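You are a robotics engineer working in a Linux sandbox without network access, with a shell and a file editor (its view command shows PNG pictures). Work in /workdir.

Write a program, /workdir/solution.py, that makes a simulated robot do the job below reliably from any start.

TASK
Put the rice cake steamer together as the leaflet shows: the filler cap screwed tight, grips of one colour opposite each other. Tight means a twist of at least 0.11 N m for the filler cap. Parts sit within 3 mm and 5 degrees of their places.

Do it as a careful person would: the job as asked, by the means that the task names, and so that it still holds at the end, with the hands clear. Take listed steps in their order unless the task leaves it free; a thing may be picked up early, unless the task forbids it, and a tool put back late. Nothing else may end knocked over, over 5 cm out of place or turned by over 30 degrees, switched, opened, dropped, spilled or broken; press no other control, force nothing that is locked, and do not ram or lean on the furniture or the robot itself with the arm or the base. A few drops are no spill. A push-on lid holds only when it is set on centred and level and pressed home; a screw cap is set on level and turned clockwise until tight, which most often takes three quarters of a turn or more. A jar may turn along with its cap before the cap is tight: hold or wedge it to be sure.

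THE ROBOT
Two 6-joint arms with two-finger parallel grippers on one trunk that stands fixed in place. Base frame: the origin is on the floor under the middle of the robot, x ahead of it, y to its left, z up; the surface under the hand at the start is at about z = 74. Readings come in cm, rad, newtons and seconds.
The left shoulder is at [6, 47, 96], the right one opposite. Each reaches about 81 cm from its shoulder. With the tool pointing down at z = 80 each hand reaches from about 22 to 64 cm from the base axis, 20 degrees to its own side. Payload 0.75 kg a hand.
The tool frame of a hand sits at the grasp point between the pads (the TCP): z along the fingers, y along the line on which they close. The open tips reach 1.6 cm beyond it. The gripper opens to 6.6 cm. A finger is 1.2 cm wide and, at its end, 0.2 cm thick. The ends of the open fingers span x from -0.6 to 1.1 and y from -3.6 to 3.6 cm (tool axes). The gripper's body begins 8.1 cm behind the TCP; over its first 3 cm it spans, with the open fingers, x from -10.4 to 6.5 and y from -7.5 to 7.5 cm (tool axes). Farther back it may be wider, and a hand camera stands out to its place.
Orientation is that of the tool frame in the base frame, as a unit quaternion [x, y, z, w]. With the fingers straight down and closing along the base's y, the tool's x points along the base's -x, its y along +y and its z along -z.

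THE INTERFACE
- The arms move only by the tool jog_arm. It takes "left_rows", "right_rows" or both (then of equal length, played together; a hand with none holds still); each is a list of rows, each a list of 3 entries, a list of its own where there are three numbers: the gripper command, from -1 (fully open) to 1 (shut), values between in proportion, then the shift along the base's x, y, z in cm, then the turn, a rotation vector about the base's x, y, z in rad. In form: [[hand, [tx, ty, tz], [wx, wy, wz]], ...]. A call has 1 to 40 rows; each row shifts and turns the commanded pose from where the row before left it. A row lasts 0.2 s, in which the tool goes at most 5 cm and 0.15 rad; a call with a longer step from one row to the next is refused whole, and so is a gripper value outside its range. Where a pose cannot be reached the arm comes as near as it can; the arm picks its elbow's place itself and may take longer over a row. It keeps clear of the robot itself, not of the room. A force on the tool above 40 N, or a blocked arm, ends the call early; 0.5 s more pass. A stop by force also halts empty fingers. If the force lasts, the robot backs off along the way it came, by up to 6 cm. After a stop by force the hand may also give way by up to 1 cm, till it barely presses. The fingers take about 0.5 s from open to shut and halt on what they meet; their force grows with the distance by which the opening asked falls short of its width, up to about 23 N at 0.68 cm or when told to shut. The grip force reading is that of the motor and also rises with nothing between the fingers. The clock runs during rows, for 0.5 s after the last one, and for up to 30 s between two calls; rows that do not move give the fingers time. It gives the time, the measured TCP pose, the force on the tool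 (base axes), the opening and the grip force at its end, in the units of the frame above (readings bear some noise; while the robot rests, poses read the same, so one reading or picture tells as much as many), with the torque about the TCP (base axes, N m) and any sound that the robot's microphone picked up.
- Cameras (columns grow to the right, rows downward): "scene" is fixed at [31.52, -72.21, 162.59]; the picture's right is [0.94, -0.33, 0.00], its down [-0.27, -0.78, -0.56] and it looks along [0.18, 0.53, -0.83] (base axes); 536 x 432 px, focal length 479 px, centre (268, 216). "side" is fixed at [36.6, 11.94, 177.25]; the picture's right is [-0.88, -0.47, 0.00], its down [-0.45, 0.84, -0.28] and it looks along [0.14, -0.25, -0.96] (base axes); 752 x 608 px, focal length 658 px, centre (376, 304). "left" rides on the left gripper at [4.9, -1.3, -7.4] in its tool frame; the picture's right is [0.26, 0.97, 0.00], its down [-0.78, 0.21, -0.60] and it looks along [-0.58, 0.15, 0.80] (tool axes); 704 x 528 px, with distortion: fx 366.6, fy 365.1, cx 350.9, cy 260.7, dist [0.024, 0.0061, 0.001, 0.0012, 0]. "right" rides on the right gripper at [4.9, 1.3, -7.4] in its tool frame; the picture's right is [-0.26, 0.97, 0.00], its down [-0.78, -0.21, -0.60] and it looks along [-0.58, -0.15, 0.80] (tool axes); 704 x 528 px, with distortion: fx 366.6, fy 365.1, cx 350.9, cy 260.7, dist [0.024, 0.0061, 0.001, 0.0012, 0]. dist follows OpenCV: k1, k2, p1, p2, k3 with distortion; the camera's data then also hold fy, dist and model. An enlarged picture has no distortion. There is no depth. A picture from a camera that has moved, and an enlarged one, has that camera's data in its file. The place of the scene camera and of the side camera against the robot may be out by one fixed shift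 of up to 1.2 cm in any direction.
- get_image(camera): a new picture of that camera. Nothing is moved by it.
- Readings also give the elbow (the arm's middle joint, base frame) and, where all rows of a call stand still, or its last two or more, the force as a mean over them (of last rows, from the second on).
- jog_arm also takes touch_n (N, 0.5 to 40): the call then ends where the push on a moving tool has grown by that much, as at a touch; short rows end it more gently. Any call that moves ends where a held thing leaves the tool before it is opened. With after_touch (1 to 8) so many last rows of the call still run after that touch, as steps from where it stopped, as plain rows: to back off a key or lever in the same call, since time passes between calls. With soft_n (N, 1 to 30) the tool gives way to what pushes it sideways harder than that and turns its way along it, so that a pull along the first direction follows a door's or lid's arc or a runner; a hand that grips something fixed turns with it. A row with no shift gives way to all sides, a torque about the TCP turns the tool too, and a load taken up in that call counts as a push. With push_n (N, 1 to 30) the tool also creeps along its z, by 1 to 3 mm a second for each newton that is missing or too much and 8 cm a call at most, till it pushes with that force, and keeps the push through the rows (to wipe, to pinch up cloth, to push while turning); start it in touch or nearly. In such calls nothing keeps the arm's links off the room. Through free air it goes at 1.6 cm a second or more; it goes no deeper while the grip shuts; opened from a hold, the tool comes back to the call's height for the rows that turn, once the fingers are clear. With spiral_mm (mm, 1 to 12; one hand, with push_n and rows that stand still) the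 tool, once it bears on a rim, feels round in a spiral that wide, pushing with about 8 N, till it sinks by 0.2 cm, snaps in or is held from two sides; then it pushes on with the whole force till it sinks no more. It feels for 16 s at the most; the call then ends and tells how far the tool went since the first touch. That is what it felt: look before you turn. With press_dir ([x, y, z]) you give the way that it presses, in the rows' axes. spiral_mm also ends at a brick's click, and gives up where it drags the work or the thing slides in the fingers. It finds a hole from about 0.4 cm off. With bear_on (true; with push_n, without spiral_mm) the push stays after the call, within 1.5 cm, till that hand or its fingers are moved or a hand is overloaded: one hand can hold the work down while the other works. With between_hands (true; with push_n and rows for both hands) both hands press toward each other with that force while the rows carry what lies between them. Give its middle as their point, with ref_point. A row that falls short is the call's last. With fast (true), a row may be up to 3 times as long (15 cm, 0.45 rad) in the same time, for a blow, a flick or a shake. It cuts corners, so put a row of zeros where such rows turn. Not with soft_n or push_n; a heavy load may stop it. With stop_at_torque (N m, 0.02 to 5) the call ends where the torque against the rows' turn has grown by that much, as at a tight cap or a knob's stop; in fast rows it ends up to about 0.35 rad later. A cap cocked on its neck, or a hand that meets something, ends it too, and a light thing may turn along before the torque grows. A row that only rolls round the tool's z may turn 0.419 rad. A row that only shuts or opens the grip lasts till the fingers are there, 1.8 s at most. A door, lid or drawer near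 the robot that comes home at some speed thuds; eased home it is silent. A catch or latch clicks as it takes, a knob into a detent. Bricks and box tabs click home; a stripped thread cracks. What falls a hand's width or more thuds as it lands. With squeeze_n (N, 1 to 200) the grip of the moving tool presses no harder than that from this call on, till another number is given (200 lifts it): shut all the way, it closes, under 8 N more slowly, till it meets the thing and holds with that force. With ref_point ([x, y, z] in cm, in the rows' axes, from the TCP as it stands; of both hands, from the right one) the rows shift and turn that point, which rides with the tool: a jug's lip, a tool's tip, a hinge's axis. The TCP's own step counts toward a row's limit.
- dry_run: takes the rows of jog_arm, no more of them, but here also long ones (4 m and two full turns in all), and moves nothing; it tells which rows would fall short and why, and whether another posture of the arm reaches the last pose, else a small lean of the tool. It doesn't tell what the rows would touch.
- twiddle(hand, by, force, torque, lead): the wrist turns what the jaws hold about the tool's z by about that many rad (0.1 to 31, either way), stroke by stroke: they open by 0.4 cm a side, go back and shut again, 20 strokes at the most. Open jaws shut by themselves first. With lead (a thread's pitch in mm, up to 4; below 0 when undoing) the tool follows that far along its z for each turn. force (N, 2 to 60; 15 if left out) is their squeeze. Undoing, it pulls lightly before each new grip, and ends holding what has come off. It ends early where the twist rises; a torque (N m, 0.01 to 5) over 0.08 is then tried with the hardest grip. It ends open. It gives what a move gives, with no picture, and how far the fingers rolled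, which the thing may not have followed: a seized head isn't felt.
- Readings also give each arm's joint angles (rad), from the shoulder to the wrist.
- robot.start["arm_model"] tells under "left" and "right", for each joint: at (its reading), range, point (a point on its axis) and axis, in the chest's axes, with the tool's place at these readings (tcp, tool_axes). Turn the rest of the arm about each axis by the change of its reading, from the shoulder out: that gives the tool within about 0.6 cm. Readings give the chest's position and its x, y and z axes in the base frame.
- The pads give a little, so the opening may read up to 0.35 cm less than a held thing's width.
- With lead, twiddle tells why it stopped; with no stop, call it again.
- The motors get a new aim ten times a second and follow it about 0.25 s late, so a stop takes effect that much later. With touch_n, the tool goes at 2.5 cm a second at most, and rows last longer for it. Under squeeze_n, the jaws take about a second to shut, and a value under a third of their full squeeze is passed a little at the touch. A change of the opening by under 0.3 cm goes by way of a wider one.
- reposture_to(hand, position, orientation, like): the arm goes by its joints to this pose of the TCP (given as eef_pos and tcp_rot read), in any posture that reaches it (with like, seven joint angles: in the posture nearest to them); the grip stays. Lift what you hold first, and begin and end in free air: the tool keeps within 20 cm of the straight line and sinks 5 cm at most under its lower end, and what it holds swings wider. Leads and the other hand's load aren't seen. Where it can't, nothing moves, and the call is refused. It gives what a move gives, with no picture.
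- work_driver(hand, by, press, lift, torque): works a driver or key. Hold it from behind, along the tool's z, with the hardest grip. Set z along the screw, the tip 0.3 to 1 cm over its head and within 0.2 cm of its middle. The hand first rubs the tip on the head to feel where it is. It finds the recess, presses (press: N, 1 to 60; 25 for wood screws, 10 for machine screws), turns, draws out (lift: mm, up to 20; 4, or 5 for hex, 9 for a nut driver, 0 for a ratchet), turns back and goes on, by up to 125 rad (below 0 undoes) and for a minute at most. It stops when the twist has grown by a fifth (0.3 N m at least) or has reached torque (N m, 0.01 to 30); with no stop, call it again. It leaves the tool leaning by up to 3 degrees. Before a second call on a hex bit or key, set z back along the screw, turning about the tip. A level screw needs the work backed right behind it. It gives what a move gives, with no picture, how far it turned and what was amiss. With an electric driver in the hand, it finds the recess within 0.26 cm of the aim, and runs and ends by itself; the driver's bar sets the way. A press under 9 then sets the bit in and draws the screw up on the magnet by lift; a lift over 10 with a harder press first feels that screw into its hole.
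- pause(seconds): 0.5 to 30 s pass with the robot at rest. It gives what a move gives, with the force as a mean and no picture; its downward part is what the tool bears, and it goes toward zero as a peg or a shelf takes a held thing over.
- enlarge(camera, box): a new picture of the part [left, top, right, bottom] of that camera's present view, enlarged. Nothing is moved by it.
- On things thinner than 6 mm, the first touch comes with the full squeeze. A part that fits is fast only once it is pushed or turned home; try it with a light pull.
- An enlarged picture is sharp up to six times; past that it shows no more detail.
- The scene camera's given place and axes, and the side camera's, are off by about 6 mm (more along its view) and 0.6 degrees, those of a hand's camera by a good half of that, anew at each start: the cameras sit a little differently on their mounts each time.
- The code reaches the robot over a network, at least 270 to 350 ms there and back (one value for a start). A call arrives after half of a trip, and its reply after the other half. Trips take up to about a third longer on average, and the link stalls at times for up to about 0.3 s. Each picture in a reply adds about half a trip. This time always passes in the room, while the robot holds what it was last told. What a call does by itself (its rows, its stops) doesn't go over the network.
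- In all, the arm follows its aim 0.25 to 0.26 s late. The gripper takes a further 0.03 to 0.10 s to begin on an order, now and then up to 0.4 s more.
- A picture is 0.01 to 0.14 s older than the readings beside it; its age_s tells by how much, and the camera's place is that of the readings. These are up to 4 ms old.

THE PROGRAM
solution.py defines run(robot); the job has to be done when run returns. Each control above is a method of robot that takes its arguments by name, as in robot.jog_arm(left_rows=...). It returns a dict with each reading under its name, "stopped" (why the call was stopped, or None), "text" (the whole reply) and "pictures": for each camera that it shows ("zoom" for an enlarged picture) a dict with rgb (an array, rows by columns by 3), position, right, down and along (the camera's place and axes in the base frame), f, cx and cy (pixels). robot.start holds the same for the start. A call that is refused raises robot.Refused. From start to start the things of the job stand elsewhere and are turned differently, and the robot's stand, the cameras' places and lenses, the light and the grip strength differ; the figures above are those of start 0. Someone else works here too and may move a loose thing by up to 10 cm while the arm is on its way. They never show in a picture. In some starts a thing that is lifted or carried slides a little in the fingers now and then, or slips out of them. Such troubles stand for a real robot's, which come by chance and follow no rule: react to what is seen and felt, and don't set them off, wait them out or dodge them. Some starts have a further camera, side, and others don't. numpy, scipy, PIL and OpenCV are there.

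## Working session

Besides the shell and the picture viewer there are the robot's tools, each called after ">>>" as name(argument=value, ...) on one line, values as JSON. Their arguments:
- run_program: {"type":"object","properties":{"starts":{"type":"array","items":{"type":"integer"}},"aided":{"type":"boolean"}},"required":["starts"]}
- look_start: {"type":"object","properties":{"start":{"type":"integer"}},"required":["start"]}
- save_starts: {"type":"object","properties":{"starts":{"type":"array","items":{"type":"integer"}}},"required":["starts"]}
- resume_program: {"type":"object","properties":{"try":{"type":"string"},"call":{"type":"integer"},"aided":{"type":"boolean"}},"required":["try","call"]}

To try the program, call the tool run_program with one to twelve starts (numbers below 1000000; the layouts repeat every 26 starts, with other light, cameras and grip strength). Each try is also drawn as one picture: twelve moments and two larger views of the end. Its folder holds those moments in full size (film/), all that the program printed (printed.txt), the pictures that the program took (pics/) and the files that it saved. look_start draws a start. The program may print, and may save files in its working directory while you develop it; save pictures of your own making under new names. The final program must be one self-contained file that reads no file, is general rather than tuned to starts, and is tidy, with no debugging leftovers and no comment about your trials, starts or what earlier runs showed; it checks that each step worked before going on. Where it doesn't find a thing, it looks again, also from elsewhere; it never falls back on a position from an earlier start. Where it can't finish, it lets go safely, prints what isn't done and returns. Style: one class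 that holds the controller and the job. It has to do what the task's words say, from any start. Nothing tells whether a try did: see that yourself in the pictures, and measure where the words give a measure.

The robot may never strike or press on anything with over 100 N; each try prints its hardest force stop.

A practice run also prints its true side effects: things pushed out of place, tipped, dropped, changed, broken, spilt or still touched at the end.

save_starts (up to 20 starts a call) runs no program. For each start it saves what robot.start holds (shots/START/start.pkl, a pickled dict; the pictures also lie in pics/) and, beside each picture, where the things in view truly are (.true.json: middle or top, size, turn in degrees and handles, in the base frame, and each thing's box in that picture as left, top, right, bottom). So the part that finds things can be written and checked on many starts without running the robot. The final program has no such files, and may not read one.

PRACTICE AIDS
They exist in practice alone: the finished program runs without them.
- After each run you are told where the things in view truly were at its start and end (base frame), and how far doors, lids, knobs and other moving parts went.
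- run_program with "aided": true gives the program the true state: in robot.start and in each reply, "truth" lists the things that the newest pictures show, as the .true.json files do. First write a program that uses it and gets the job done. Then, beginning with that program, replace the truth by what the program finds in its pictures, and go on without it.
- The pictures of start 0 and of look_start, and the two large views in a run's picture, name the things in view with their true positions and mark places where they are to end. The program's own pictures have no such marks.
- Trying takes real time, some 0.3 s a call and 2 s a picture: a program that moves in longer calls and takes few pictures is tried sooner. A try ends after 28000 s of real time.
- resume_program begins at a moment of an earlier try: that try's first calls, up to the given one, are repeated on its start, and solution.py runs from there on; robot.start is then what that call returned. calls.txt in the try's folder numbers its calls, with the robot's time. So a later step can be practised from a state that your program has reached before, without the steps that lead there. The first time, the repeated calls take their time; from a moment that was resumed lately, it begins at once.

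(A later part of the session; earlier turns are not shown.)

```bash
cd /workdir && cat src/b_vision.py
```

```text
# ---------------------------------------------------------------- seeing

def ramp(value, low, high):
    return np.clip((value - low) / (high - low), 0, 1)


# Each cue is a function of log(red/green), log(blue/green) and log brightness, with the
# table's colour taken as grey. It falls by 1 or more across a clear edge of its kind.
CUES = {
    'red': lambda u, v, light: ramp(u - np.maximum(v, 0), 0.3, 0.6),
    'green': lambda u, v, light: ramp(-u, 0.25, 0.5),
    'purple': lambda u, v, light: ramp(v, 0.4, 0.7),
    'yellow': lambda u, v, light: ramp(v, -0.1, -0.3) * ramp(abs(u + 0.03), 0.2, 0.12),
    'brass': lambda u, v, light: ramp(v, -0.05, -0.3),
    'metal': lambda u, v, light: ramp(v - u, 0.04, 0.18) * ramp(abs(u + v), 0.35, 0.2),
    'dark': lambda u, v, light: -light / 0.55,
    'bright': lambda u, v, light: light / 0.25,
}


def cue(name, colour):
    red, green, blue = np.moveaxis(np.log(colour[..., :3] + 8), -1, 0)
    return CUES[name](red - green, blue - green, (red + green + blue) / 3)


def marks_of(thing, detail=True):
    """What shows of a thing, as (cue, radius, low, high, centres) in its own frame.

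    A mark is the outline of a cylinder, of a hole (radius below 0) or of a flat disc.
    """
    shape, middle = SHAPES[thing.kind], np.zeros((1, 3))
    radius, top = shape.radius, shape.height
    if thing.kind == 'pot':
        marks = [('bright', radius, top, top), ('dark', shape.bore, top, top), ('metal', radius, top, top)]
    elif thing.kind == 'guard':
        marks = [('metal', radius, GUARD_PLATE, GUARD_PLATE), ('dark', shape.width / 2, GUARD_PLATE, top - CHAMFER)]
        if detail:
            dots = np.vstack([ring(r, 0, count) for r, count in GUARD_DOTS])
            marks.append(('dark', DOT_RADIUS, GUARD_PLATE, GUARD_PLATE, dots))
    elif thing.kind == 'lid':
        marks = [('metal', radius, LID_PLATE, LID_PLATE)]
        if not thing.capped:
            marks += [('dark', NECK_BORE, NECK_TOP, NECK_TOP), ('brass', FLANGE_RADIUS, LID_PLATE, FLANGE_TOP)]
        if detail:
            marks.append(('dark', SHAPES['nozzle'].bore, top, top, ring(NOZZLE_CIRCLE, 0, 4)))
    elif thing.kind in ('nozzle', 'neck'):
        marks = [('dark', shape.bore, top, top)]
    elif thing.kind == 'mouth':
        marks = [('dark', shape.bore, top, top), ('yellow', radius, top - 1, top)]
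    elif thing.kind == 'cap':
        marks = [('red', radius, CHAMFER / 2, top)]
    elif thing.kind == 'seal':
        marks = [('dark', radius, CHAMFER, top), ('dark', -shape.bore, CHAMFER, top)]
    elif thing.kind == 'tube':
        marks = [('dark', shape.bore, top, top), ('yellow', radius, CHAMFER, top), ('bright', radius, top, top)]
    else:
        marks = [(thing.colour, radius, CHAMFER, top), ('dark', shape.bore, top, top)]
    return [(*mark, middle)[:5] for mark in marks]


def contour(mark, eye, density):
    """Samples of a mark as seen from each eye (thing's frame): point, outward, along, shows."""
    _, radius, low, high, centres = mark
    sign, radius = np.sign(radius), abs(radius)
    count = int(np.clip(density * np.sqrt(radius), 4, 4 * density))
    out = np.tile(ring(1.0, 0, count, 0.1), (len(centres), 1))
    rim = np.repeat(centres, count, 0) + radius * out
    sight = eye[:, None] - rim
    facing = sign * (sight * out).sum(-1) > 0
    if low == high:
        parts = [(rim + high * UP, out, np.cross(UP, out), sight[..., 2] > high + 0.15 * norm(sight, axis=-1))]
    else:
        parts = []
        for z, other, way in ((high, low, 1), (low, high, -1)):
            shows = facing != (way * (sight[..., 2] - z) > 0)
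            if sign < 0:
                through = rim + sight * ((other - z) / (sight[..., 2:] - z + 1e-6))
                shows &= apart(through, centres[0]) < radius
            parts.append((rim + z * UP, (sign * out + way * UP) / 2 ** 0.5, np.cross(UP, out), shows))
        if sign > 0 and high - low > radius:
            levels = np.linspace(low, high, int(density * np.sqrt(high - low) / 4) + 2)[1:-1]
            distance = np.hypot(eye[:, :1], eye[:, 1:2])
            spread = np.arccos(np.minimum(radius / (distance + 1e-6), 1)) * np.repeat([-1, 1], len(levels))
            side = heading(np.arctan2(eye[:, 1:2], eye[:, :1]) + spread)
            parts.append((radius * side + np.tile(levels, 2)[:, None] * UP, side, UP, distance + 0 * spread > radius))
    vectors = [np.concatenate([np.broadcast_to(part[k], part[3].shape + (3,)) for part in parts], 1)
               for k in range(3)]
    return *vectors, np.concatenate([part[3] for part in parts], 1)


def project(view, points):
    x = (points - view.eye) @ view.axes
    depth = np.maximum(x[..., 2], 0.2)
    x, y = np.clip(x[..., 0] / depth, -3, 3), np.clip(x[..., 1] / depth, -3, 3)
    k1, k2, p1, p2, _ = view.dist
    r2 = x * x + y * y
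    k = 1 + r2 * (k1 + k2 * np.minimum(r2, 2))
    return np.stack([x * k + 2 * p1 * x * y + p2 * (r2 + 2 * x * x),
                     y * k + 2 * p2 * x * y + p1 * (r2 + 2 * y * y)], -1) * view.focal + view.centre


def colours(view, pixels):
    """Balanced red, green and blue at rows of pixels, and last whether the view is clear there."""
    found = cv2.remap(view.image, pixels.astype(np.float32), None, cv2.INTER_LINEAR)
    return found * np.float32([*view.arm.balance, 1])


def cover(view, points, margin):
    """Marks the outline of a convex body, given in pixels, as not clear."""
    hull = cv2.convexHull(np.clip(points, -9000, 9000).astype(np.int32))
    hidden = cv2.fillConvexPoly(np.zeros(view.image.shape[:2], np.uint8), hull, 1)
    view.image[cv2.polylines(hidden, [hull], True, 1, 2 * margin) > 0, 3] = 0


def camera_of(picture):
    axes = np.array([picture[key] for key in ('right', 'down', 'along')]).T
    return np.array(picture['position']), Rotation.from_matrix(axes).as_matrix()


def make_view(arm, picture, opening):
    """A hand camera's picture with the fingers masked, and the motor angles at which it was taken."""
    rgb = cv2.GaussianBlur(np.float32(picture['rgb']), (0, 0), 0.6)
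    eye, axes = camera_of(picture)
    R = axes @ arm.ideal.mount[1].T
    view = Record(
        arm=arm, q=inverse(arm.ideal, eye - R @ arm.ideal.mount[0], R),
        image=np.dstack([rgb, np.ones(rgb.shape[:2], np.float32)]),
        focal=np.array([picture['f'], picture.get('fy', picture['f'])]),
        centre=np.array([picture['cx'], picture['cy']]) - 0.5, dist=picture.get('dist', np.zeros(5)))
    view.eye, view.axes = arm.mount
    for side in (-1, 1):
        tip, root = (project(view, np.array([(x, side * (opening / 2 + y), FINGER_END - back)
                                             for x in (-0.55, 0.55 + 0.3 * back) for y in (0, 0.25 + 0.5 * back)]))
                     for back in (0, 5))
        cover(view, np.vstack([tip, tip + 8 * (root - tip)]), 7)
    place_camera(view)
    return view


def altered(record, **changes):
    return Record(**{**vars(record), **changes})


def place_camera(view):
    view.p, view.R = forward(view.arm, view.q)
    view.eye, view.axes = view.p + view.R @ view.arm.mount[0], view.R @ view.arm.mount[1]


def blocked(points, eye, solids):
    """Which points an upright cylinder (x, y, bore, radius, top) hides from the eye."""
    hidden = np.zeros(points.shape[:-1], bool)
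    sight = eye - points
    level = (sight[..., :2] ** 2).sum(-1) + 1e-9
    for x, y, bore, radius, top in solids:
        to = np.array([x, y]) - points[..., :2]
        middle = (to * sight[..., :2]).sum(-1) / level
        half = middle ** 2 - ((to ** 2).sum(-1) - radius ** 2) / level
        enter, leave = middle - np.sqrt(abs(half)), middle + np.sqrt(abs(half))
        share = np.where(enter > 0, enter, leave if bore > 0 else 0)
        hidden |= (half > 0) & (leave > 0) & (share < 1) & (points[..., 2] + share * sight[..., 2] < top - 0.1)
    return hidden


def match(view, marks, places, axes, reach, density=12, solids=()):
    """For each pose of a thing, how well its marks fit the picture, and how much of them is in view.

    The picture is compared at reach inside and outside each edge.
    """
    axes = np.broadcast_to(axes, places.shape + (3,))
    eye = np.einsum('hi,hij->hj', view.eye - places, axes)
    total, seen, whole = np.zeros((3, len(places)))
    for mark in marks:
        point, out, _, shows = contour(mark, eye, density)
        step = min(reach, 0.6 * abs(mark[1]), 0.25 if mark[0] == 'bright' else reach)
        inner, outer = (places[:, None] + (point + way * step * out) @ axes.swapaxes(1, 2) for way in (-1, 1))
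        inside, outside = colours(view, project(view, inner)), colours(view, project(view, outer))
        clear = shows & (inside[..., 3] + outside[..., 3] > 1.99) & ~blocked(outer, view.eye, solids)
        weight = 1 / np.sqrt(shows.sum(1) + 1.0)
        total += weight * (clear * np.clip(cue(mark[0], inside) - cue(mark[0], outside), -0.3, 1)).sum(1)
        seen += weight * clear.sum(1)
        whole += weight * shows.sum(1)
    return total / (seen + 1e-6), seen / (whole + 1e-6)


def edges(view, marks, p, axes, span, solids=()):
    """Looks across each sample of the marks for its edge, up to span pixels off.

    Gives the samples (thing's frame), their normals and edge pixels, and which were found.
    """
    steps = np.arange(-span - 3, span + 3.1, 0.5)
    found = []
    for mark in marks:
        point, out, along, shows = (part[0] for part in contour(mark, ((view.eye - p) @ axes)[None], 30))
        point, out, along = point[shows], out[shows], along[shows]
        if not len(point):
            continue
        at, outward, ahead = (project(view, p + (point + 0.02 * way) @ axes.T) for way in (0, out, along))
        normal = (ahead - at)[:, ::-1] * [1, -1]
        normal *= (np.sign(((outward - at) * normal).sum(1)) / (norm(normal, axis=1) + 1e-9))[:, None]
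        profile = colours(view, at[:, None] + steps[:, None] * normal[:, None])
        value, slope = cue(mark[0], profile), norm(profile[:, 2:, :3] - profile[:, :-2, :3], axis=-1)
        fall = np.clip(value[:, :-8] - value[:, 8:], 0, 1)[:, 1:-1]
        peak = (slope[:, 4:-4] >= slope[:, 3:-5]) & (slope[:, 4:-4] > slope[:, 5:-3])
        merit = peak * (fall > 0.3) * fall * np.sqrt(slope[:, 4:-4]) / (1 + (steps[5:-5] / span) ** 2)
        rows, best = np.arange(len(at)), merit.argmax(1) + 4
        before, top, after = (slope[rows, best + k] for k in (-1, 0, 1))
        offset = steps[best + 1] + 0.25 * np.clip((after - before) / (2 * top - before - after + 1e-6), -1, 1)
        clear = (profile[:, len(steps) // 2 - 6:len(steps) // 2 + 7, 3].min(1) > 0.99)
        clear &= ~blocked(p + (point + 0.1 * out) @ axes.T, view.eye, solids)
        hit = (merit.max(1) > 0) & (profile[rows, best + 4, 3] > 0.99)
        found.append((point[clear], normal[clear], (at + offset[:, None] * normal)[clear], hit[clear]))
    return [np.concatenate(part) for part in zip(*found)] or [np.zeros((0, k)) for k in (3, 2, 2)] + [np.zeros(0, bool)]


def nudge(p, axes, change, frame, pivot):
    """Poses shifted by change[..., :3] and turned by change[..., 3:] about the pivot, in the frame's axes."""
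    turned = Rotation.from_rotvec(change[..., 3:] @ frame.T).as_matrix()
    return pivot + turned @ (p - pivot) + change[..., :3] @ frame.T, turned @ axes


def fit(view, marks, p, axes, spread, frame=np.eye(3), pivot=None, solids=(), spans=(6, 3, 2)):
    """Draws a pose onto the edges in the picture. spread: how far each shift and turn may go.

    The result has the pose, the share of the edges in view that agree, and their count.
    """
    pivot, free = p if pivot is None else pivot, np.flatnonzero(spread)
    scale, x = np.eye(6)[free] * spread, np.zeros(len(free))
    for span in spans:
        point, normal, pixel, hit = edges(view, marks, *nudge(p, axes, x @ scale, frame, pivot), span, solids)

        def misses(x):
            place, turned = nudge(p, axes, x @ scale, frame, pivot)
            return ((project(view, place + point @ turned.T) - pixel) * normal).sum(1)[hit]

        if hit.sum() < 8:
            return Record(p=p, axes=axes, share=0.0, count=0)
        for _ in range(4):
            miss = misses(x)
            slope = np.array([misses(x + 1e-3 * unit) - miss for unit in np.eye(len(x))]) / 1e-3
            weight = 1 / (1 + (miss / (0.25 * span)) ** 2)
            x = x - np.linalg.solve((slope * weight) @ slope.T + np.eye(len(x)), slope @ (weight * miss) + x)
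    good = (abs(misses(x)) < 1.2).sum()
    place, turned = nudge(p, axes, x @ scale, frame, pivot)
    return Record(p=place, axes=turned, share=good / len(hit), count=good)


def scan(view, marks, p, axes, reach, widths, frame=np.eye(3), pivot=None, solids=()):
    """The best pose on a grid of changes. widths: {index of a shift or turn: (half-width, step)}."""
    grid = np.meshgrid(*(step * np.arange(-round(half / step), round(half / step) + 1)
                         for half, step in widths.values()))
    change = np.zeros((grid[0].size, 6))
    change[:, list(widths)] = np.stack([values.ravel() for values in grid], 1)
    places, turned = nudge(p, axes, change, frame, p if pivot is None else pivot)
    score, seen = match(view, marks, places, turned, reach, 10, solids)
    best = (score * ramp(seen, 0.0, 0.3)).argmax()
    return Record(p=places[best], axes=turned[best], score=score[best], seen=seen[best])


def measure(view, thing, within, solids=(), rise=0.0, lean=0.0):
    """The pose of a thing that stands within some distance of where it is thought to be."""
    step = max(0.15, within / 12)
    found = scan(view, marks_of(thing, False), thing.p, thing.axes, 0.25, {0: (within, step), 1: (within, step)},
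                 solids=solids)
    spread, turns = [0.5, 0.5, rise, lean, lean, 0], {'guard': (np.pi / 8, 0.015), 'lid': (np.pi / 4, 0.04)}
    pose = fit(view, marks_of(thing, False), found.p, found.axes, spread, solids=solids)
    if thing.kind in turns:
        pose = scan(view, marks_of(thing)[-1:], pose.p, pose.axes, 0.25,
                    {0: (0.24, 0.12), 1: (0.24, 0.12), 5: turns[thing.kind]}, solids=solids)
        pose = fit(view, marks_of(thing), pose.p, pose.axes, spread[:5] + [0.1], solids=solids, spans=(3, 2))
    pose.score, pose.seen = found.score, found.seen
    return pose


def measure_held(view, thing, hold):
    """The pose of a part between the fingers, where it can slide and pivot about the line of the pads."""
    p, axes = view.p + view.R @ hold.foot, view.R @ hold.axes
    about = dict(frame=view.R, pivot=view.p + SHAPES[thing.kind].pad * view.R[:, 2])
    marks, spread = marks_of(thing), [0.2, 0.08, 0.15, 0.005, 0.03, 0.02]
    if thing.kind in ('cap', 'tube', 'grip'):
        view = altered(view, image=np.dstack([view.image[..., :3], np.ones_like(view.image[..., 3])]))
    found = scan(view, marks, p, axes, 0.15, {0: (0.8, 0.16), 2: (0.8, 0.2), 4: (0.16, 0.04)}, **about)
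    kept, slid = (fit(view, marks, *start, spread, spans=(12, 6, 3), **about)
                  for start in ((p, axes), (found.p, found.axes)))
    return slid if slid.count > 1.1 * kept.count + 2 else kept


def level_grid(low, high, step, z):
    x, y = np.meshgrid(np.arange(low[0], high[0], step), np.arange(low[1], high[1], step))
    return np.c_[x.ravel(), y.ravel(), np.full(x.size, z)]


def detect(view, thing, places, least=0.5):
    """Where among the places (a fine level grid) something like the thing stands upright, best first."""
    marks = marks_of(thing, detail=False)
    name, radius, _, top, centres = marks[0]
    kept = []
    for first in range(0, len(places), 20000):
        part = places[first:first + 20000]
        score, seen = match(view, [(name, radius, top, top, centres)], part, np.eye(3), 0.35, 3)
        kept.append(part[(score > 0.3) & (seen > 0.45)])
    places = np.vstack(kept)[:30000]
    if not len(places):
        return []
    score, seen = match(view, marks, places, np.eye(3), 0.3)
    score, found = score * ramp(seen, 0.2, 0.6), []
    while score.max() > least and len(found) < 8:
        found.append(Record(p=places[score.argmax()], score=score.max(), seen=seen[score.argmax()]))
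        score[apart(places, found[-1].p) < 1.5 * SHAPES[thing.kind].radius] = 0
    return found


def find(views, thing, places, count, solids):
    """The places, at most so many, where all views together show such a thing clear of the solids."""
    radius = SHAPES[thing.kind].radius
    places = np.array([f.p for view in views for f in detect(view, thing, places[apart(places, view.eye) < 62], 0.4)])
    if not len(places):
        return []
    total, weights = np.zeros((2, len(places)))
    for view in views:
        score, seen = match(view, marks_of(thing, False), places, np.eye(3), 0.3, solids=solids)
        weight = ramp(seen, 0.3, 0.9) * np.minimum(30 / norm(places - view.eye, axis=1), 1) ** 2
        total, weights = total + score * weight, weights + weight
    score, found = total / (weights + 0.15), []
    score[(apart(places[:, None], solids[:, :2]) - solids[:, 3]).min(1) < radius - 0.6] = 0
    while score.max() > 0.38 and len(found) < count:
        found.append(places[score.argmax()])
        score[apart(places, found[-1]) < 1.7 * radius] = 0
    return found


def white_balance(views):
    """The gains that make the table grey."""
    places = level_grid((42, -45), (72, 45), 1.0, TABLE)[None]
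    found = np.vstack([cv2.remap(view.image, np.float32(project(view, places)), None, cv2.INTER_LINEAR)[0]
                       for view in views])
    found = np.log(found[found[:, 3] > 0.99, :3] + 1)
    return np.exp(np.median(found.mean(1, keepdims=True) - found, 0))


def table_edge(views, start, outward, along):
    """How far the table's colour goes on from a line (start + along) in the direction outward."""
    steps = np.arange(0, 60, 0.5)
    places = start + steps[:, None, None] * outward + along
    found = np.hstack([colours(view, project(view, places)) * (apart(places, view.eye) < 55)[..., None]
                       for view in views])
    logs = np.log(found[..., :3] + 8)
    grey = norm(logs - logs.mean(-1, keepdims=True), axis=-1) < 0.07
    clear = found[..., 3] > 0.99
    ended = (grey & clear).sum(1) <= 0.35 * clear.sum(1)
    return steps[np.argmax(np.r_[ended[:-2] & ended[1:-1], True])]


def sightings_of(view, thing, p, axes=np.eye(3)):
    """Rays, in the camera's axes, to the landmarks of a thing that the view shows at p."""
    if thing.kind == 'guard':
        points, error = ring(GUARD_DOTS[-1][0], GUARD_PLATE, 8), 0.0012
    elif thing.kind == 'lid':
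        points, error = ring(NOZZLE_CIRCLE, SHAPES['lid'].height, 4), 0.002
    else:
        points, error = [SHAPES[thing.kind].height * (0.5 if thing.kind in ('cap', 'seal') else 1) * UP], 0.003
    foot = TABLE + RACK_BOARD * (thing.kind == 'tube')
    return [Record(view=view, label=f'{thing.kind} {thing.colour}', height=foot + point[2], error=error,
                   ray=(p + axes @ point - view.eye) @ view.axes) for point in points]


def calibrate(arms, views, sightings, tolerances):
    """Finds the arms' errors with which all views agree on where the landmarks are.

    Sightings are paired with their nearest likes, under ever tighter tolerances; the tool
    is taken to be within some millimetres of where it reads. Gives the typical miss.
    """
    rays, heights, errors = (np.array([getattr(s, key) for s in sightings]) for key in ('ray', 'height', 'error'))
    source = np.array([[view is s.view for view in views].index(True) for s in sightings])
    labels, errors = np.array([s.label for s in sightings]), errors * norm(rays, axis=1)
    read = np.array([forward(view.arm.ideal, view.q)[0] for view in views])

    def landmarks(x):
        for arm, part in zip(arms, x.reshape(len(arms), -1)):
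            set_errors(arm, part * ERROR_SPREAD)
        for view in views:
            place_camera(view)
        eyes = np.array([view.eye for view in views])[source]
        ways = np.einsum('nij,nj->ni', np.array([view.axes for view in views])[source], rays)
        return eyes + ways * ((heights - eyes[:, 2]) / ways[:, 2])[:, None]

    def misses(x):
        places = landmarks(x)
        return np.r_[((places[a] - places[b])[:, :2] / spread).ravel(), np.ravel([view.p for view in views] - read)]

    x = np.concatenate([arm.errors / ERROR_SPREAD for arm in arms])
    for tolerance in tolerances:
        places = landmarks(x)
        distance = apart(places[:, None], places[None]) + 1e3 * (labels[:, None] != labels[None])
        nearest = np.zeros(distance.shape, bool)
        for index in np.unique(source):
            members = np.flatnonzero(source == index)
            nearest[np.arange(len(places)), members[distance[:, members].argmin(1)]] = True
        paired = nearest & nearest.T & (distance < 3 * tolerance + 0.3)
        a, b = np.nonzero(np.triu(paired, 1))
        spread = np.sqrt(errors[a] ** 2 + errors[b] ** 2 + (tolerance / 2) ** 2)[:, None]
        for _ in range(3):
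            miss = misses(x)
            slope = np.array([misses(x + 1e-3 * unit) - miss for unit in np.eye(len(x))]) / 1e-3
            trust = 4 / paired.sum(1)[a] / (1 + (miss[:2 * len(a)].reshape(-1, 2) ** 2).sum(1) / 2)
            weight = np.r_[np.repeat(trust, 2), np.full(read.size, 30 / len(views))]
            x = x - np.linalg.solve((slope * weight) @ slope.T + np.eye(len(x)), slope @ (weight * miss) + x)
    places = landmarks(x)
    return np.median(apart(places[a], places[b])) if len(a) else np.inf
```

```bash
cd /workdir && sed -n 1,380p src/c_ctrl.py
```

```text
class Steamer:
    """The controller and the job. The right hand assembles; the left one hands things over.

    A step that does not work raises RuntimeError; the job then goes on from what is seen.
    """

    def __init__(self, robot):
        self.robot = robot
        self.state = robot.start
        self.things, self.seats, self.route = [], [], []
        self.fixtures = [(0.0, 0.0, -9, 1.0, 0.0)]
        self.left, self.right = self.arms = [self.set_up_arm(name) for name in ('left', 'right')]

    def set_up_arm(self, name):
        ideal = make_arm(self.state['arm_model'][name], np.array(self.state['chest position']))
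        p, R = self.reading(name)
        eye, axes = camera_of(self.state['pictures'][name])
        ideal.mount = R.T @ (eye - p), R.T @ axes
        arm = altered(ideal, name=name, ideal=ideal, q=inverse(ideal, p, R), lag=np.zeros(6), grip=-1.0,
                      hold=None, parked=False, balance=np.ones(3))
        set_errors(arm, 0 * ERROR_SPREAD)
        self.infer_aim(arm)
        return arm

    # ------------------------------------------------------------ moving

    def reading(self, name):
        return np.array(self.state[name + '_eef_pos']), Rotation.from_quat(self.state[name + '_tcp_rot']).as_matrix()

    def pose(self, arm):
        """Where the tool really is."""
        return forward(arm, arm.q)

    def opening(self, arm):
        return self.state[arm.name + '_opening']

    def infer_aim(self, arm):
        """The commanded pose that goes with the readings and the friction taken up."""
        sag, band = droop(arm.ideal, arm.q)
        arm.aim = forward(arm.ideal, arm.q - sag + arm.lag * band)

    def jog(self, arm, steps, **options):
        """Plays (shift, twist) steps. Only a stop that the options ask for is no setback."""
        rows = [[arm.grip, list(map(float, shift)), list(map(float, twist))] for shift, twist in steps]
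        arm.parked = False
        for first in range(0, len(rows), 40):
            self.state = self.robot.jog_arm(**{arm.name + '_rows': rows[first:first + 40]}, **options)
            arm.q = inverse(arm.ideal, *self.reading(arm.name))
            if self.state['stopped'] or options:
                arm.lag = np.zeros(6)
                self.infer_aim(arm)
            if arm.hold and self.opening(arm) < SHAPES[arm.hold.thing.kind].width - 1.2:
                self.lose_hold(arm)
            if self.state['stopped'] and not options:
                raise RuntimeError(f"the {arm.name} arm was stopped: {self.state['stopped']}")

    def follow(self, arm, path, touching=False):
        """Runs through the poses, one to a row, taking up each joint's friction ahead of time."""
        steps, aim, joints, lag, turned = [], arm.aim, arm.q, arm.lag, arm.q
        for p, R in path:
            wanted = inverse(arm, p, R)
            moves = abs(wanted - joints) > 0.0006
            way = np.where(moves, np.sign(wanted - joints), lag)
            turned = np.where(way * lag < 0, joints, turned)
            lag, joints = way, np.where(moves, wanted, joints)
            sag, band = droop(arm.ideal, joints)
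            command = joints - sag + lag * band
            p, R = forward(arm.ideal, command)
            shift, twist = p - aim[0], rotvec(R @ aim[1].T)
            parts = int(max(norm(shift) / 4.9, norm(twist) / 0.147)) + 1
            steps += [(shift / parts, twist / parts)] * parts
            aim = p, R
        self.jog(arm, steps + [STILL])
        if touching:
            arm.aim, arm.lag = aim, lag
        else:
            travelled = (arm.q - turned) * lag > 0.004
            arm.lag = np.where(travelled, np.sign(lag), np.clip((command + sag - arm.q) / band, -1, 1))
            self.infer_aim(arm)

    def line(self, arm, start, end, step):
        """Poses along a straight line, turning with the arm's bearing, slower at both ends."""
        (p0, R0), (p1, R1) = start, end
        swings = [bearing(turn(2, -bearing(p - arm.shoulder) - np.pi / 2) @ R[:, 1]) for p, R in (start, end)]
        lean0, lean1 = (turn(2, -bearing(p - arm.shoulder) - swing) @ R for (p, R), swing in zip((start, end), swings))
        twist = rotvec(lean1 @ lean0.T)
        angle = abs(swings[1] - swings[0]) + norm(twist)
        count = int(max(norm(p1 - p0) / step, angle / 0.11, norm(rotvec(R1 @ R0.T)) / 0.11)) + 1
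        weights = np.r_[0.5, np.ones(count - 1), 0.5] if count > 2 else np.ones(count)
        poses = []
        for share in np.cumsum(weights) / weights.sum():
            p = p0 + share * (p1 - p0)
            R = turn(2, bearing(p - arm.shoulder) + np.interp(share, (0, 1), swings)) @ rot(share * twist) @ lean0
            poses.append((within_reach(arm, p, R), R))
        return poses

    def glide(self, arm, p, R, step=1.0, touching=False):
        self.follow(arm, self.line(arm, self.pose(arm), (p, R), step), touching)

    def rise(self, arm, by, step=1.0):
        p, R = self.pose(arm)
        self.glide(arm, p + by * UP, R, step)

    def steer(self, arm, offset, goal, step=0.3, within=np.inf):
        """Lowers a point that rides with the tool onto goal, in steps corrected from the readings.

        Sinking all the while keeps the joints' friction on one side. False if something holds the tool up.
        """
        def miss():
            p, R = self.pose(arm)
            return axes @ (goal - p - R @ offset)

        radial = heading(bearing(goal - arm.shoulder))
        axes = np.array([radial, np.cross(UP, radial), UP])
        play = droop(arm.ideal, arm.q)[1][0] * apart(goal, arm.shoulder)
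        gain, owed, spare, now = 0.8, 0.0, 3, miss()
        while now[2] < -0.08 or (spare and norm(now[:2]) > within):
            spare -= now[2] >= -0.08
            across = 0.8 * now[1] + (np.sign(now[1]) - arm.lag[0]) * 0.9 * play * (abs(now[1]) > 0.035)
            move = np.array([np.clip(gain * now[0], -0.4, 0.4), across, np.clip(now[2], -step, -0.03)])
            rows = int(-move[2] / 0.35) + 1
            self.jog(arm, [(move @ axes / rows, STILL[1])] * rows + [STILL])
            arm.aim = arm.aim[0] + move @ axes, arm.aim[1]
            before, now = now, miss()
            short = move - (before - now)
            arm.lag[0] = np.clip(arm.lag[0] + short[1] / play, -1, 1)
            gain = min(1.5 * gain, 2.0) if abs(now[0]) > 0.04 and now[0] / (before[0] + 1e-9) > 0.7 else 0.8
            owed = max(owed - short[2], 0.0)
            if owed > 0.5:
                return False
        return True

    def travel(self, arm, p, R):
        """Goes to a pose by the lowest way that clears everything."""
        other = self.left if arm is self.right else self.right
        if not other.parked and apart(p, other.shoulder) < apart(p, arm.shoulder) + 50:
            self.park(other)
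        ends = self.pose(arm), (p, R)
        solids, outline = self.solids(), hand_outline(self.opening(arm))
        needed = [min(self.room(arm, *end, solids, outline).min(), 2.5) - 0.1 for end in ends]
        best = None
        for height, inward in sorted(((z, d) for z in np.arange(min(ends[0][0][2], p[2]), 118, 2.0) for d in (0, 10)),
                                     key=sum):
            tops = [(within_reach(arm, np.r_[at[:2], max(at[2], height)], axes), axes) for at, axes in ends]
            middle = [(at - inward * heading(bearing(at - arm.shoulder)), axes) for at, axes in tops if inward]
            corners = [ends[0], tops[0], *middle, tops[1], ends[1]]
            legs = [(a, b) for a, b in zip(corners, corners[1:]) if norm(a[0] - b[0]) > 0.01 or a[1] is not b[1]]
            spare = min(self.room(arm, at, axes, solids, outline).min()
                        - min(2.5, *(need + 0.4 * apart(at, end[0]) for need, end in zip(needed, ends)))
                        for leg in legs for at, axes in self.line(arm, *leg, 1.5))
            if best is None or spare > best[0]:
                best = spare, legs
            if spare > 0:
                break
        self.follow(arm, [pose for leg in best[1] for pose in self.line(arm, *leg, 2.2 if arm.hold else 3.0)])

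    def park(self, arm):
        azimuth = -0.15 * np.sign(arm.shoulder[1])
        arm.parked = True
        self.travel(arm, np.r_[(arm.shoulder + 28 * heading(azimuth))[:2], 104], orient(azimuth))
        arm.parked = True

    def set_fingers(self, arm, opening):
        arm.grip = float(np.clip(1 - 2 * opening / FULL_OPENING, -1, 1))
        self.jog(arm, [STILL])

    # ------------------------------------------------------------ planning

    def solids(self, *without):
        """Everything that stands about, as upright cylinders."""
        absent = [arm.hold.thing for arm in self.arms if arm.hold] + list(without)
        present = [t for t in self.things if not t.lost and not any(t is other for other in absent)]
        return np.array([s for t in present for s in solids_of(t)] + self.fixtures)

    def room(self, arm, p, R, solids, outline, carried=True):
        """The gap between the arm, with what it holds, and each solid."""
        wrist, elbow = p - arm.hand * R[:, 2], elbow_of(arm, inverse(arm, p, R))
        points = [outline @ R.T + p, np.linspace(wrist, elbow, 12) - 4.5 * UP]
        if arm.hold and carried:
            points.append(p + (arm.hold.foot + underside(arm.hold.thing.kind) @ arm.hold.axes.T) @ R.T)
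        return gaps(np.vstack(points), solids)

    def ajar(self, kind):
        """The opening with which the fingers come to a part and leave it."""
        return SHAPES[kind].width + 1.7

    def grasp_pose(self, kind, foot, azimuth, tilt):
        shape, R = SHAPES[kind], orient(azimuth, tilt)
        height = shape.tip + (FINGER_END - shape.pad) * np.cos(tilt) + 0.55 * np.sin(tilt)
        return foot + height * UP - shape.pad * R[:, 2], R

    def best_azimuth(self, arm, kind, foot, tilt, solids, lift):
        """The cheapest way to hold a part that stands at foot and to raise it by lift: (cost, azimuth)."""
        outline = hand_outline(self.ajar(kind))
        best = np.inf, None
        for swing in np.radians(sorted(range(-84, 85, 12), key=abs)):
            azimuth = bearing(foot - arm.shoulder) + swing
            p, R = self.grasp_pose(kind, foot, azimuth, tilt)
            reach = max(stretch(arm, p, R), stretch(arm, p + lift * UP, R))
            cost = 0.3 * abs(swing) + 2 * abs(swing) * tilt + 0.25 * max(reach - 56.5, 0) ** 2
            if reach > STRETCH or cost > best[0]:
                continue
            room = np.minimum(*(self.room(arm, p + z * UP, R, solids, outline, False) for z in (0, lift)))
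            cost += 1.5 * (np.clip(1.6 - room, 0, None) ** 2).sum()
            if room.min() > 0.05 and cost < best[0]:
                best = cost, azimuth
        return best

    def plan_carry(self, arm, thing, feet, tilts, lift=4.0):
        """The best tilt, and the azimuths at both ends, for bringing a thing's foot to one of feet (place, cost)."""
        best = Record(cost=np.inf)
        here, there = self.solids(), self.solids(thing)
        for tilt in np.radians(tilts):
            first, azimuth = self.best_azimuth(arm, thing.kind, thing.p, tilt, here, 4.0)
            for foot, cost in feet:
                cost += first + 2.5 * tilt ** 2
                if cost < best.cost:
                    more, final = self.best_azimuth(arm, thing.kind, foot, tilt, there, lift)
                    if cost + more < best.cost:
                        best = Record(cost=cost + more, arm=arm, tilt=tilt, azimuth=azimuth, final=final, foot=foot)
        return best if best.cost < np.inf else None

    def free_spots(self, thing):
        """Places on the table for a thing, clear of all else and of the pot's route, as (place, cost)."""
        radius = SHAPES[thing.kind].radius
        inset = min(radius + 2, 7)
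        spots = level_grid(self.table[0] + inset, self.table[1] - inset, 2.0, TABLE)
        solids = self.solids(thing)
        gap = (apart(spots[:, None], solids[:, :2]) - solids[:, 3] - radius
               - np.clip(solids[:, 4] - TABLE - 6, 0, 12) / 3).min(1)
        for a, b in zip(self.route, self.route[1:]):
            gap = np.minimum(gap, off_segment(spots, a, b) - self.berth(thing) + 1)
        cost = 0.4 * np.clip(apart(spots, self.right.shoulder) - 53, 0, None) + 0.5 * np.clip(5 - gap, 0, None)
        cost += 0.02 * apart(spots, thing.p) + 0.2 * np.clip(38 - apart(spots, self.right.shoulder), 0, None)
        return [(spots[k], cost[k]) for k in np.argsort(cost) if gap[k] > 1.5]

    def plan_hop(self, thing, nearer):
        """How to set a thing down elsewhere; if asked, nearer to the right arm than it is."""
        limit = apart(thing.p, self.right.shoulder) - 2 if nearer else np.inf
        spots = [spot for spot in self.free_spots(thing) if apart(spot[0], self.right.shoulder) < limit]
        plans = [self.plan_carry(arm, thing, [s for s in spots if 28 < apart(s[0], arm.shoulder) < 72][:120], HOP_TILTS)
                 for arm in self.arms]
        return min(filter(None, plans), key=lambda plan: plan.cost, default=None)

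    def berth(self, thing):
        """How far from the pot's middle a loose thing has to stay."""
        return SHAPES['pot'].radius + SHAPES[thing.kind].radius + (3.5 if thing.kind == 'grip' else 1.5)

    def plan_route(self):
        """Straight legs that bring the pot well within the right arm's reach, past few loose things."""
        radius, pot = SHAPES['pot'].radius, self.pot.p
        rack = np.array([solid for solid in self.fixtures if solid[4] > TABLE and solid[3] < 9])
        nodes = level_grid(self.table[0] + radius, self.table[1] - radius + 1, 2.0, TABLE)
        nodes = np.vstack([pot, nodes[nodes[:, 1] < pot[1] + 8]])
        a, b = nodes[:, None], nodes[None]
        cost = 1 + 0.03 * apart(a, b)
        for solid in rack:
            clear = min(radius + solid[3] + 1.0, apart(pot, solid) - 0.1)
            cost[off_segment(solid[:2], a[..., :2], b[..., :2]) < clear] = np.inf
        for thing in self.things:
            if thing.seat is None and thing.kind not in ('pot', 'tube'):
                cost += self.in_the_way(thing, a, b) * (3.0 if thing.kind in ('lid', 'guard') else 2.0)
        hook = 6.5 * (b - a) / (apart(a, b)[..., None] + 1e-6)
        reach = np.min([np.maximum(*(apart(end + hook, arm.shoulder) for end in (a, b))) for arm in self.arms], 0)
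        cost += np.where(reach < 70.5, 0.15 * np.clip(reach - 63, 0, None), np.inf)
        total, previous = dijkstra(np.where(np.isfinite(cost), cost, 0), indices=0, return_predecessors=True)
        out = apart(nodes, self.right.shoulder)
        total += 0.25 * np.clip(out - 50, 0, None) + 2.5 * np.clip(out - WORK_REACH + 2, 0, None)
        total += 0.7 * np.clip(15 - apart(nodes[:, None], rack).min(1), 0, None) + np.clip(42 - out, 0, None)
        route = [int(total.argmin())]
        while route[-1]:
            route.append(previous[route[-1]])
        return list(nodes[route[::-1]])

    def in_the_way(self, thing, a, b):
        clear = min(self.berth(thing), apart(thing.p, self.pot.p) - 0.3)
        return (off_segment(thing.p, a, b) < clear) | (apart(thing.p, b) < self.berth(thing))

    # ------------------------------------------------------------ looking

    def look(self, arm):
        picture = self.robot.get_image(camera=arm.name)['pictures'][arm.name]
        arm.view = make_view(arm, picture, self.opening(arm))
        arm.q = arm.view.q
        return arm.view

    def viewpoint(self, arm, thing, poses):
        """Of the tool poses, the best to see a thing from, past the fingers and what they hold; early ones win ties."""
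        solids, outline = self.solids(thing), hand_outline(self.opening(arm))
        around, marks = self.solids(), marks_of(thing)
        places = thing.p + np.vstack([0 * UP, ring(0.6, 0, 4)])
        best = None
        for rank, (p, R) in enumerate(poses):
            p = within_reach(arm, p, R)
            view = altered(arm.view, eye=p + R @ arm.mount[0], axes=R @ arm.mount[1])
            seen = match(view, marks, places, thing.axes, 0.3, 6, solids)[1].mean()
            merit = min(seen, 0.9) - 0.004 * rank - max(1.2 - self.room(arm, p, R, around, outline).min(), 0)
            if best is None or merit > best[0]:
                best = merit, p, R
        return best[1:]

    def locate(self, view, thing, within):
        """Measures a thing that stands near its known place; false if it is not there."""
        pose = measure(view, thing, within, self.solids(thing))
        if pose.score < 0.35 or pose.share < 0.5 or pose.seen < 0.2:
            return False
        thing.p, thing.axes = pose.p, pose.axes
        self.restack()
        return True

    def confirm(self, arm, thing, within):
        """Looks at a thing from where the hand is; a thing that is not there has to be searched for."""
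        if not self.locate(self.look(arm), thing, within):
            thing.lost = True
            raise RuntimeError(f'the {thing.kind} is not where it was')

    def overlook(self, arm, place, views):
        """Pictures of a place from poses given as (how far short of it, height, swing, tilt)."""
        arm.grip, azimuth = -1.0, bearing(place - arm.shoulder)
        for back, height, swing, tilt in views:
            R = orient(azimuth + swing, tilt)
            p = np.r_[(place - back * heading(azimuth))[:2], height]
            self.travel(arm, within_reach(arm, p + 1.5 * heading(azimuth), R) - 1.5 * heading(azimuth), R)
            yield self.look(arm)

    def sweep(self):
        """Pictures of the whole table from both hands."""
        views = []
        for arm in self.arms:
            inward = -np.sign(arm.shoulder[1])
            arm.grip = -1.0
            for reach, height, *angles in SURVEY:
                angle, swing, tilt = np.radians(angles) * [inward, inward, 1]
                if arm is self.right or angles[0] > 0:
                    p, R = np.r_[(arm.shoulder + reach * heading(angle))[:2], height], orient(angle + swing, tilt)
                    self.travel(arm, within_reach(arm, p, R), R)
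                    views.append(self.look(arm))
            arm.balance = white_balance([view for view in views if view.arm is arm])
        return views

    def places_for(self, kind, low=(26, -82), high=(84, 70)):
        return level_grid(low, high, 0.35, TABLE + RACK_BOARD * (kind == 'tube'))

    def survey(self):
        """Finds all parts and the table's edges, and calibrates both arms on what they see."""
        views, sightings = self.sweep(), []
        for kind, colour, _ in PARTS:
            sort = make_thing(kind, colour, None)
            for view in views if SHAPES[kind].radius < 5 else ():
                places = self.places_for(kind)
                for found in detect(view, sort, places[apart(places, view.eye) < 62], 0.72 if kind == 'seal' else 0.55):
                    sightings += sightings_of(view, sort, found.p) if found.seen > 0.8 else []
        calibrate(self.arms, views, [s for s in sightings if s.label.startswith(('cap', 'grip'))], (6, 4, 3, 2))
        if calibrate(self.arms, views, sightings, (2, 1, 0.5, 0.3, 0.2)) > 0.35:
            raise RuntimeError('the views of the table do not agree')
        self.things = []
        for kind, colour, count in PARTS:
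            places = find(views, make_thing(kind, colour, None), self.places_for(kind), count, self.solids())
            if len(places) < count:
                raise RuntimeError(f'only {len(places)} of {count} found: {colour or ""} {kind}')
            self.things += [make_thing(kind, colour, p) for p in places]
        self.pot, self.guard, self.lid = (next(t for t in self.things if t.kind == k) for k in ('pot', 'guard', 'lid'))
        overview = list(views)
        for arm, disc in ((self.right, self.guard), (self.left, self.lid)):
            views += self.overlook(arm, disc.p, CLOSE_UPS)
            views += self.overlook(arm, self.pot.p, CLOSE_UPS[:1])
        self.refine(views)
        self.map_table(overview)

    def refine(self, views):
        """Calibrates on the parts' outlines, and places each part by the view that shows it best."""
        sightings, best = [], []
        for thing in self.things:
            solids, shown = self.solids(thing), []
            for view in views:
                if apart(thing.p, view.eye) < 55 and match(
                        view, marks_of(thing, False), thing.p[None], thing.axes, 0.3, solids=solids)[1][0] > 0.7:
                    pose = measure(view, thing, 1.2, solids, rise=0.5)
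```

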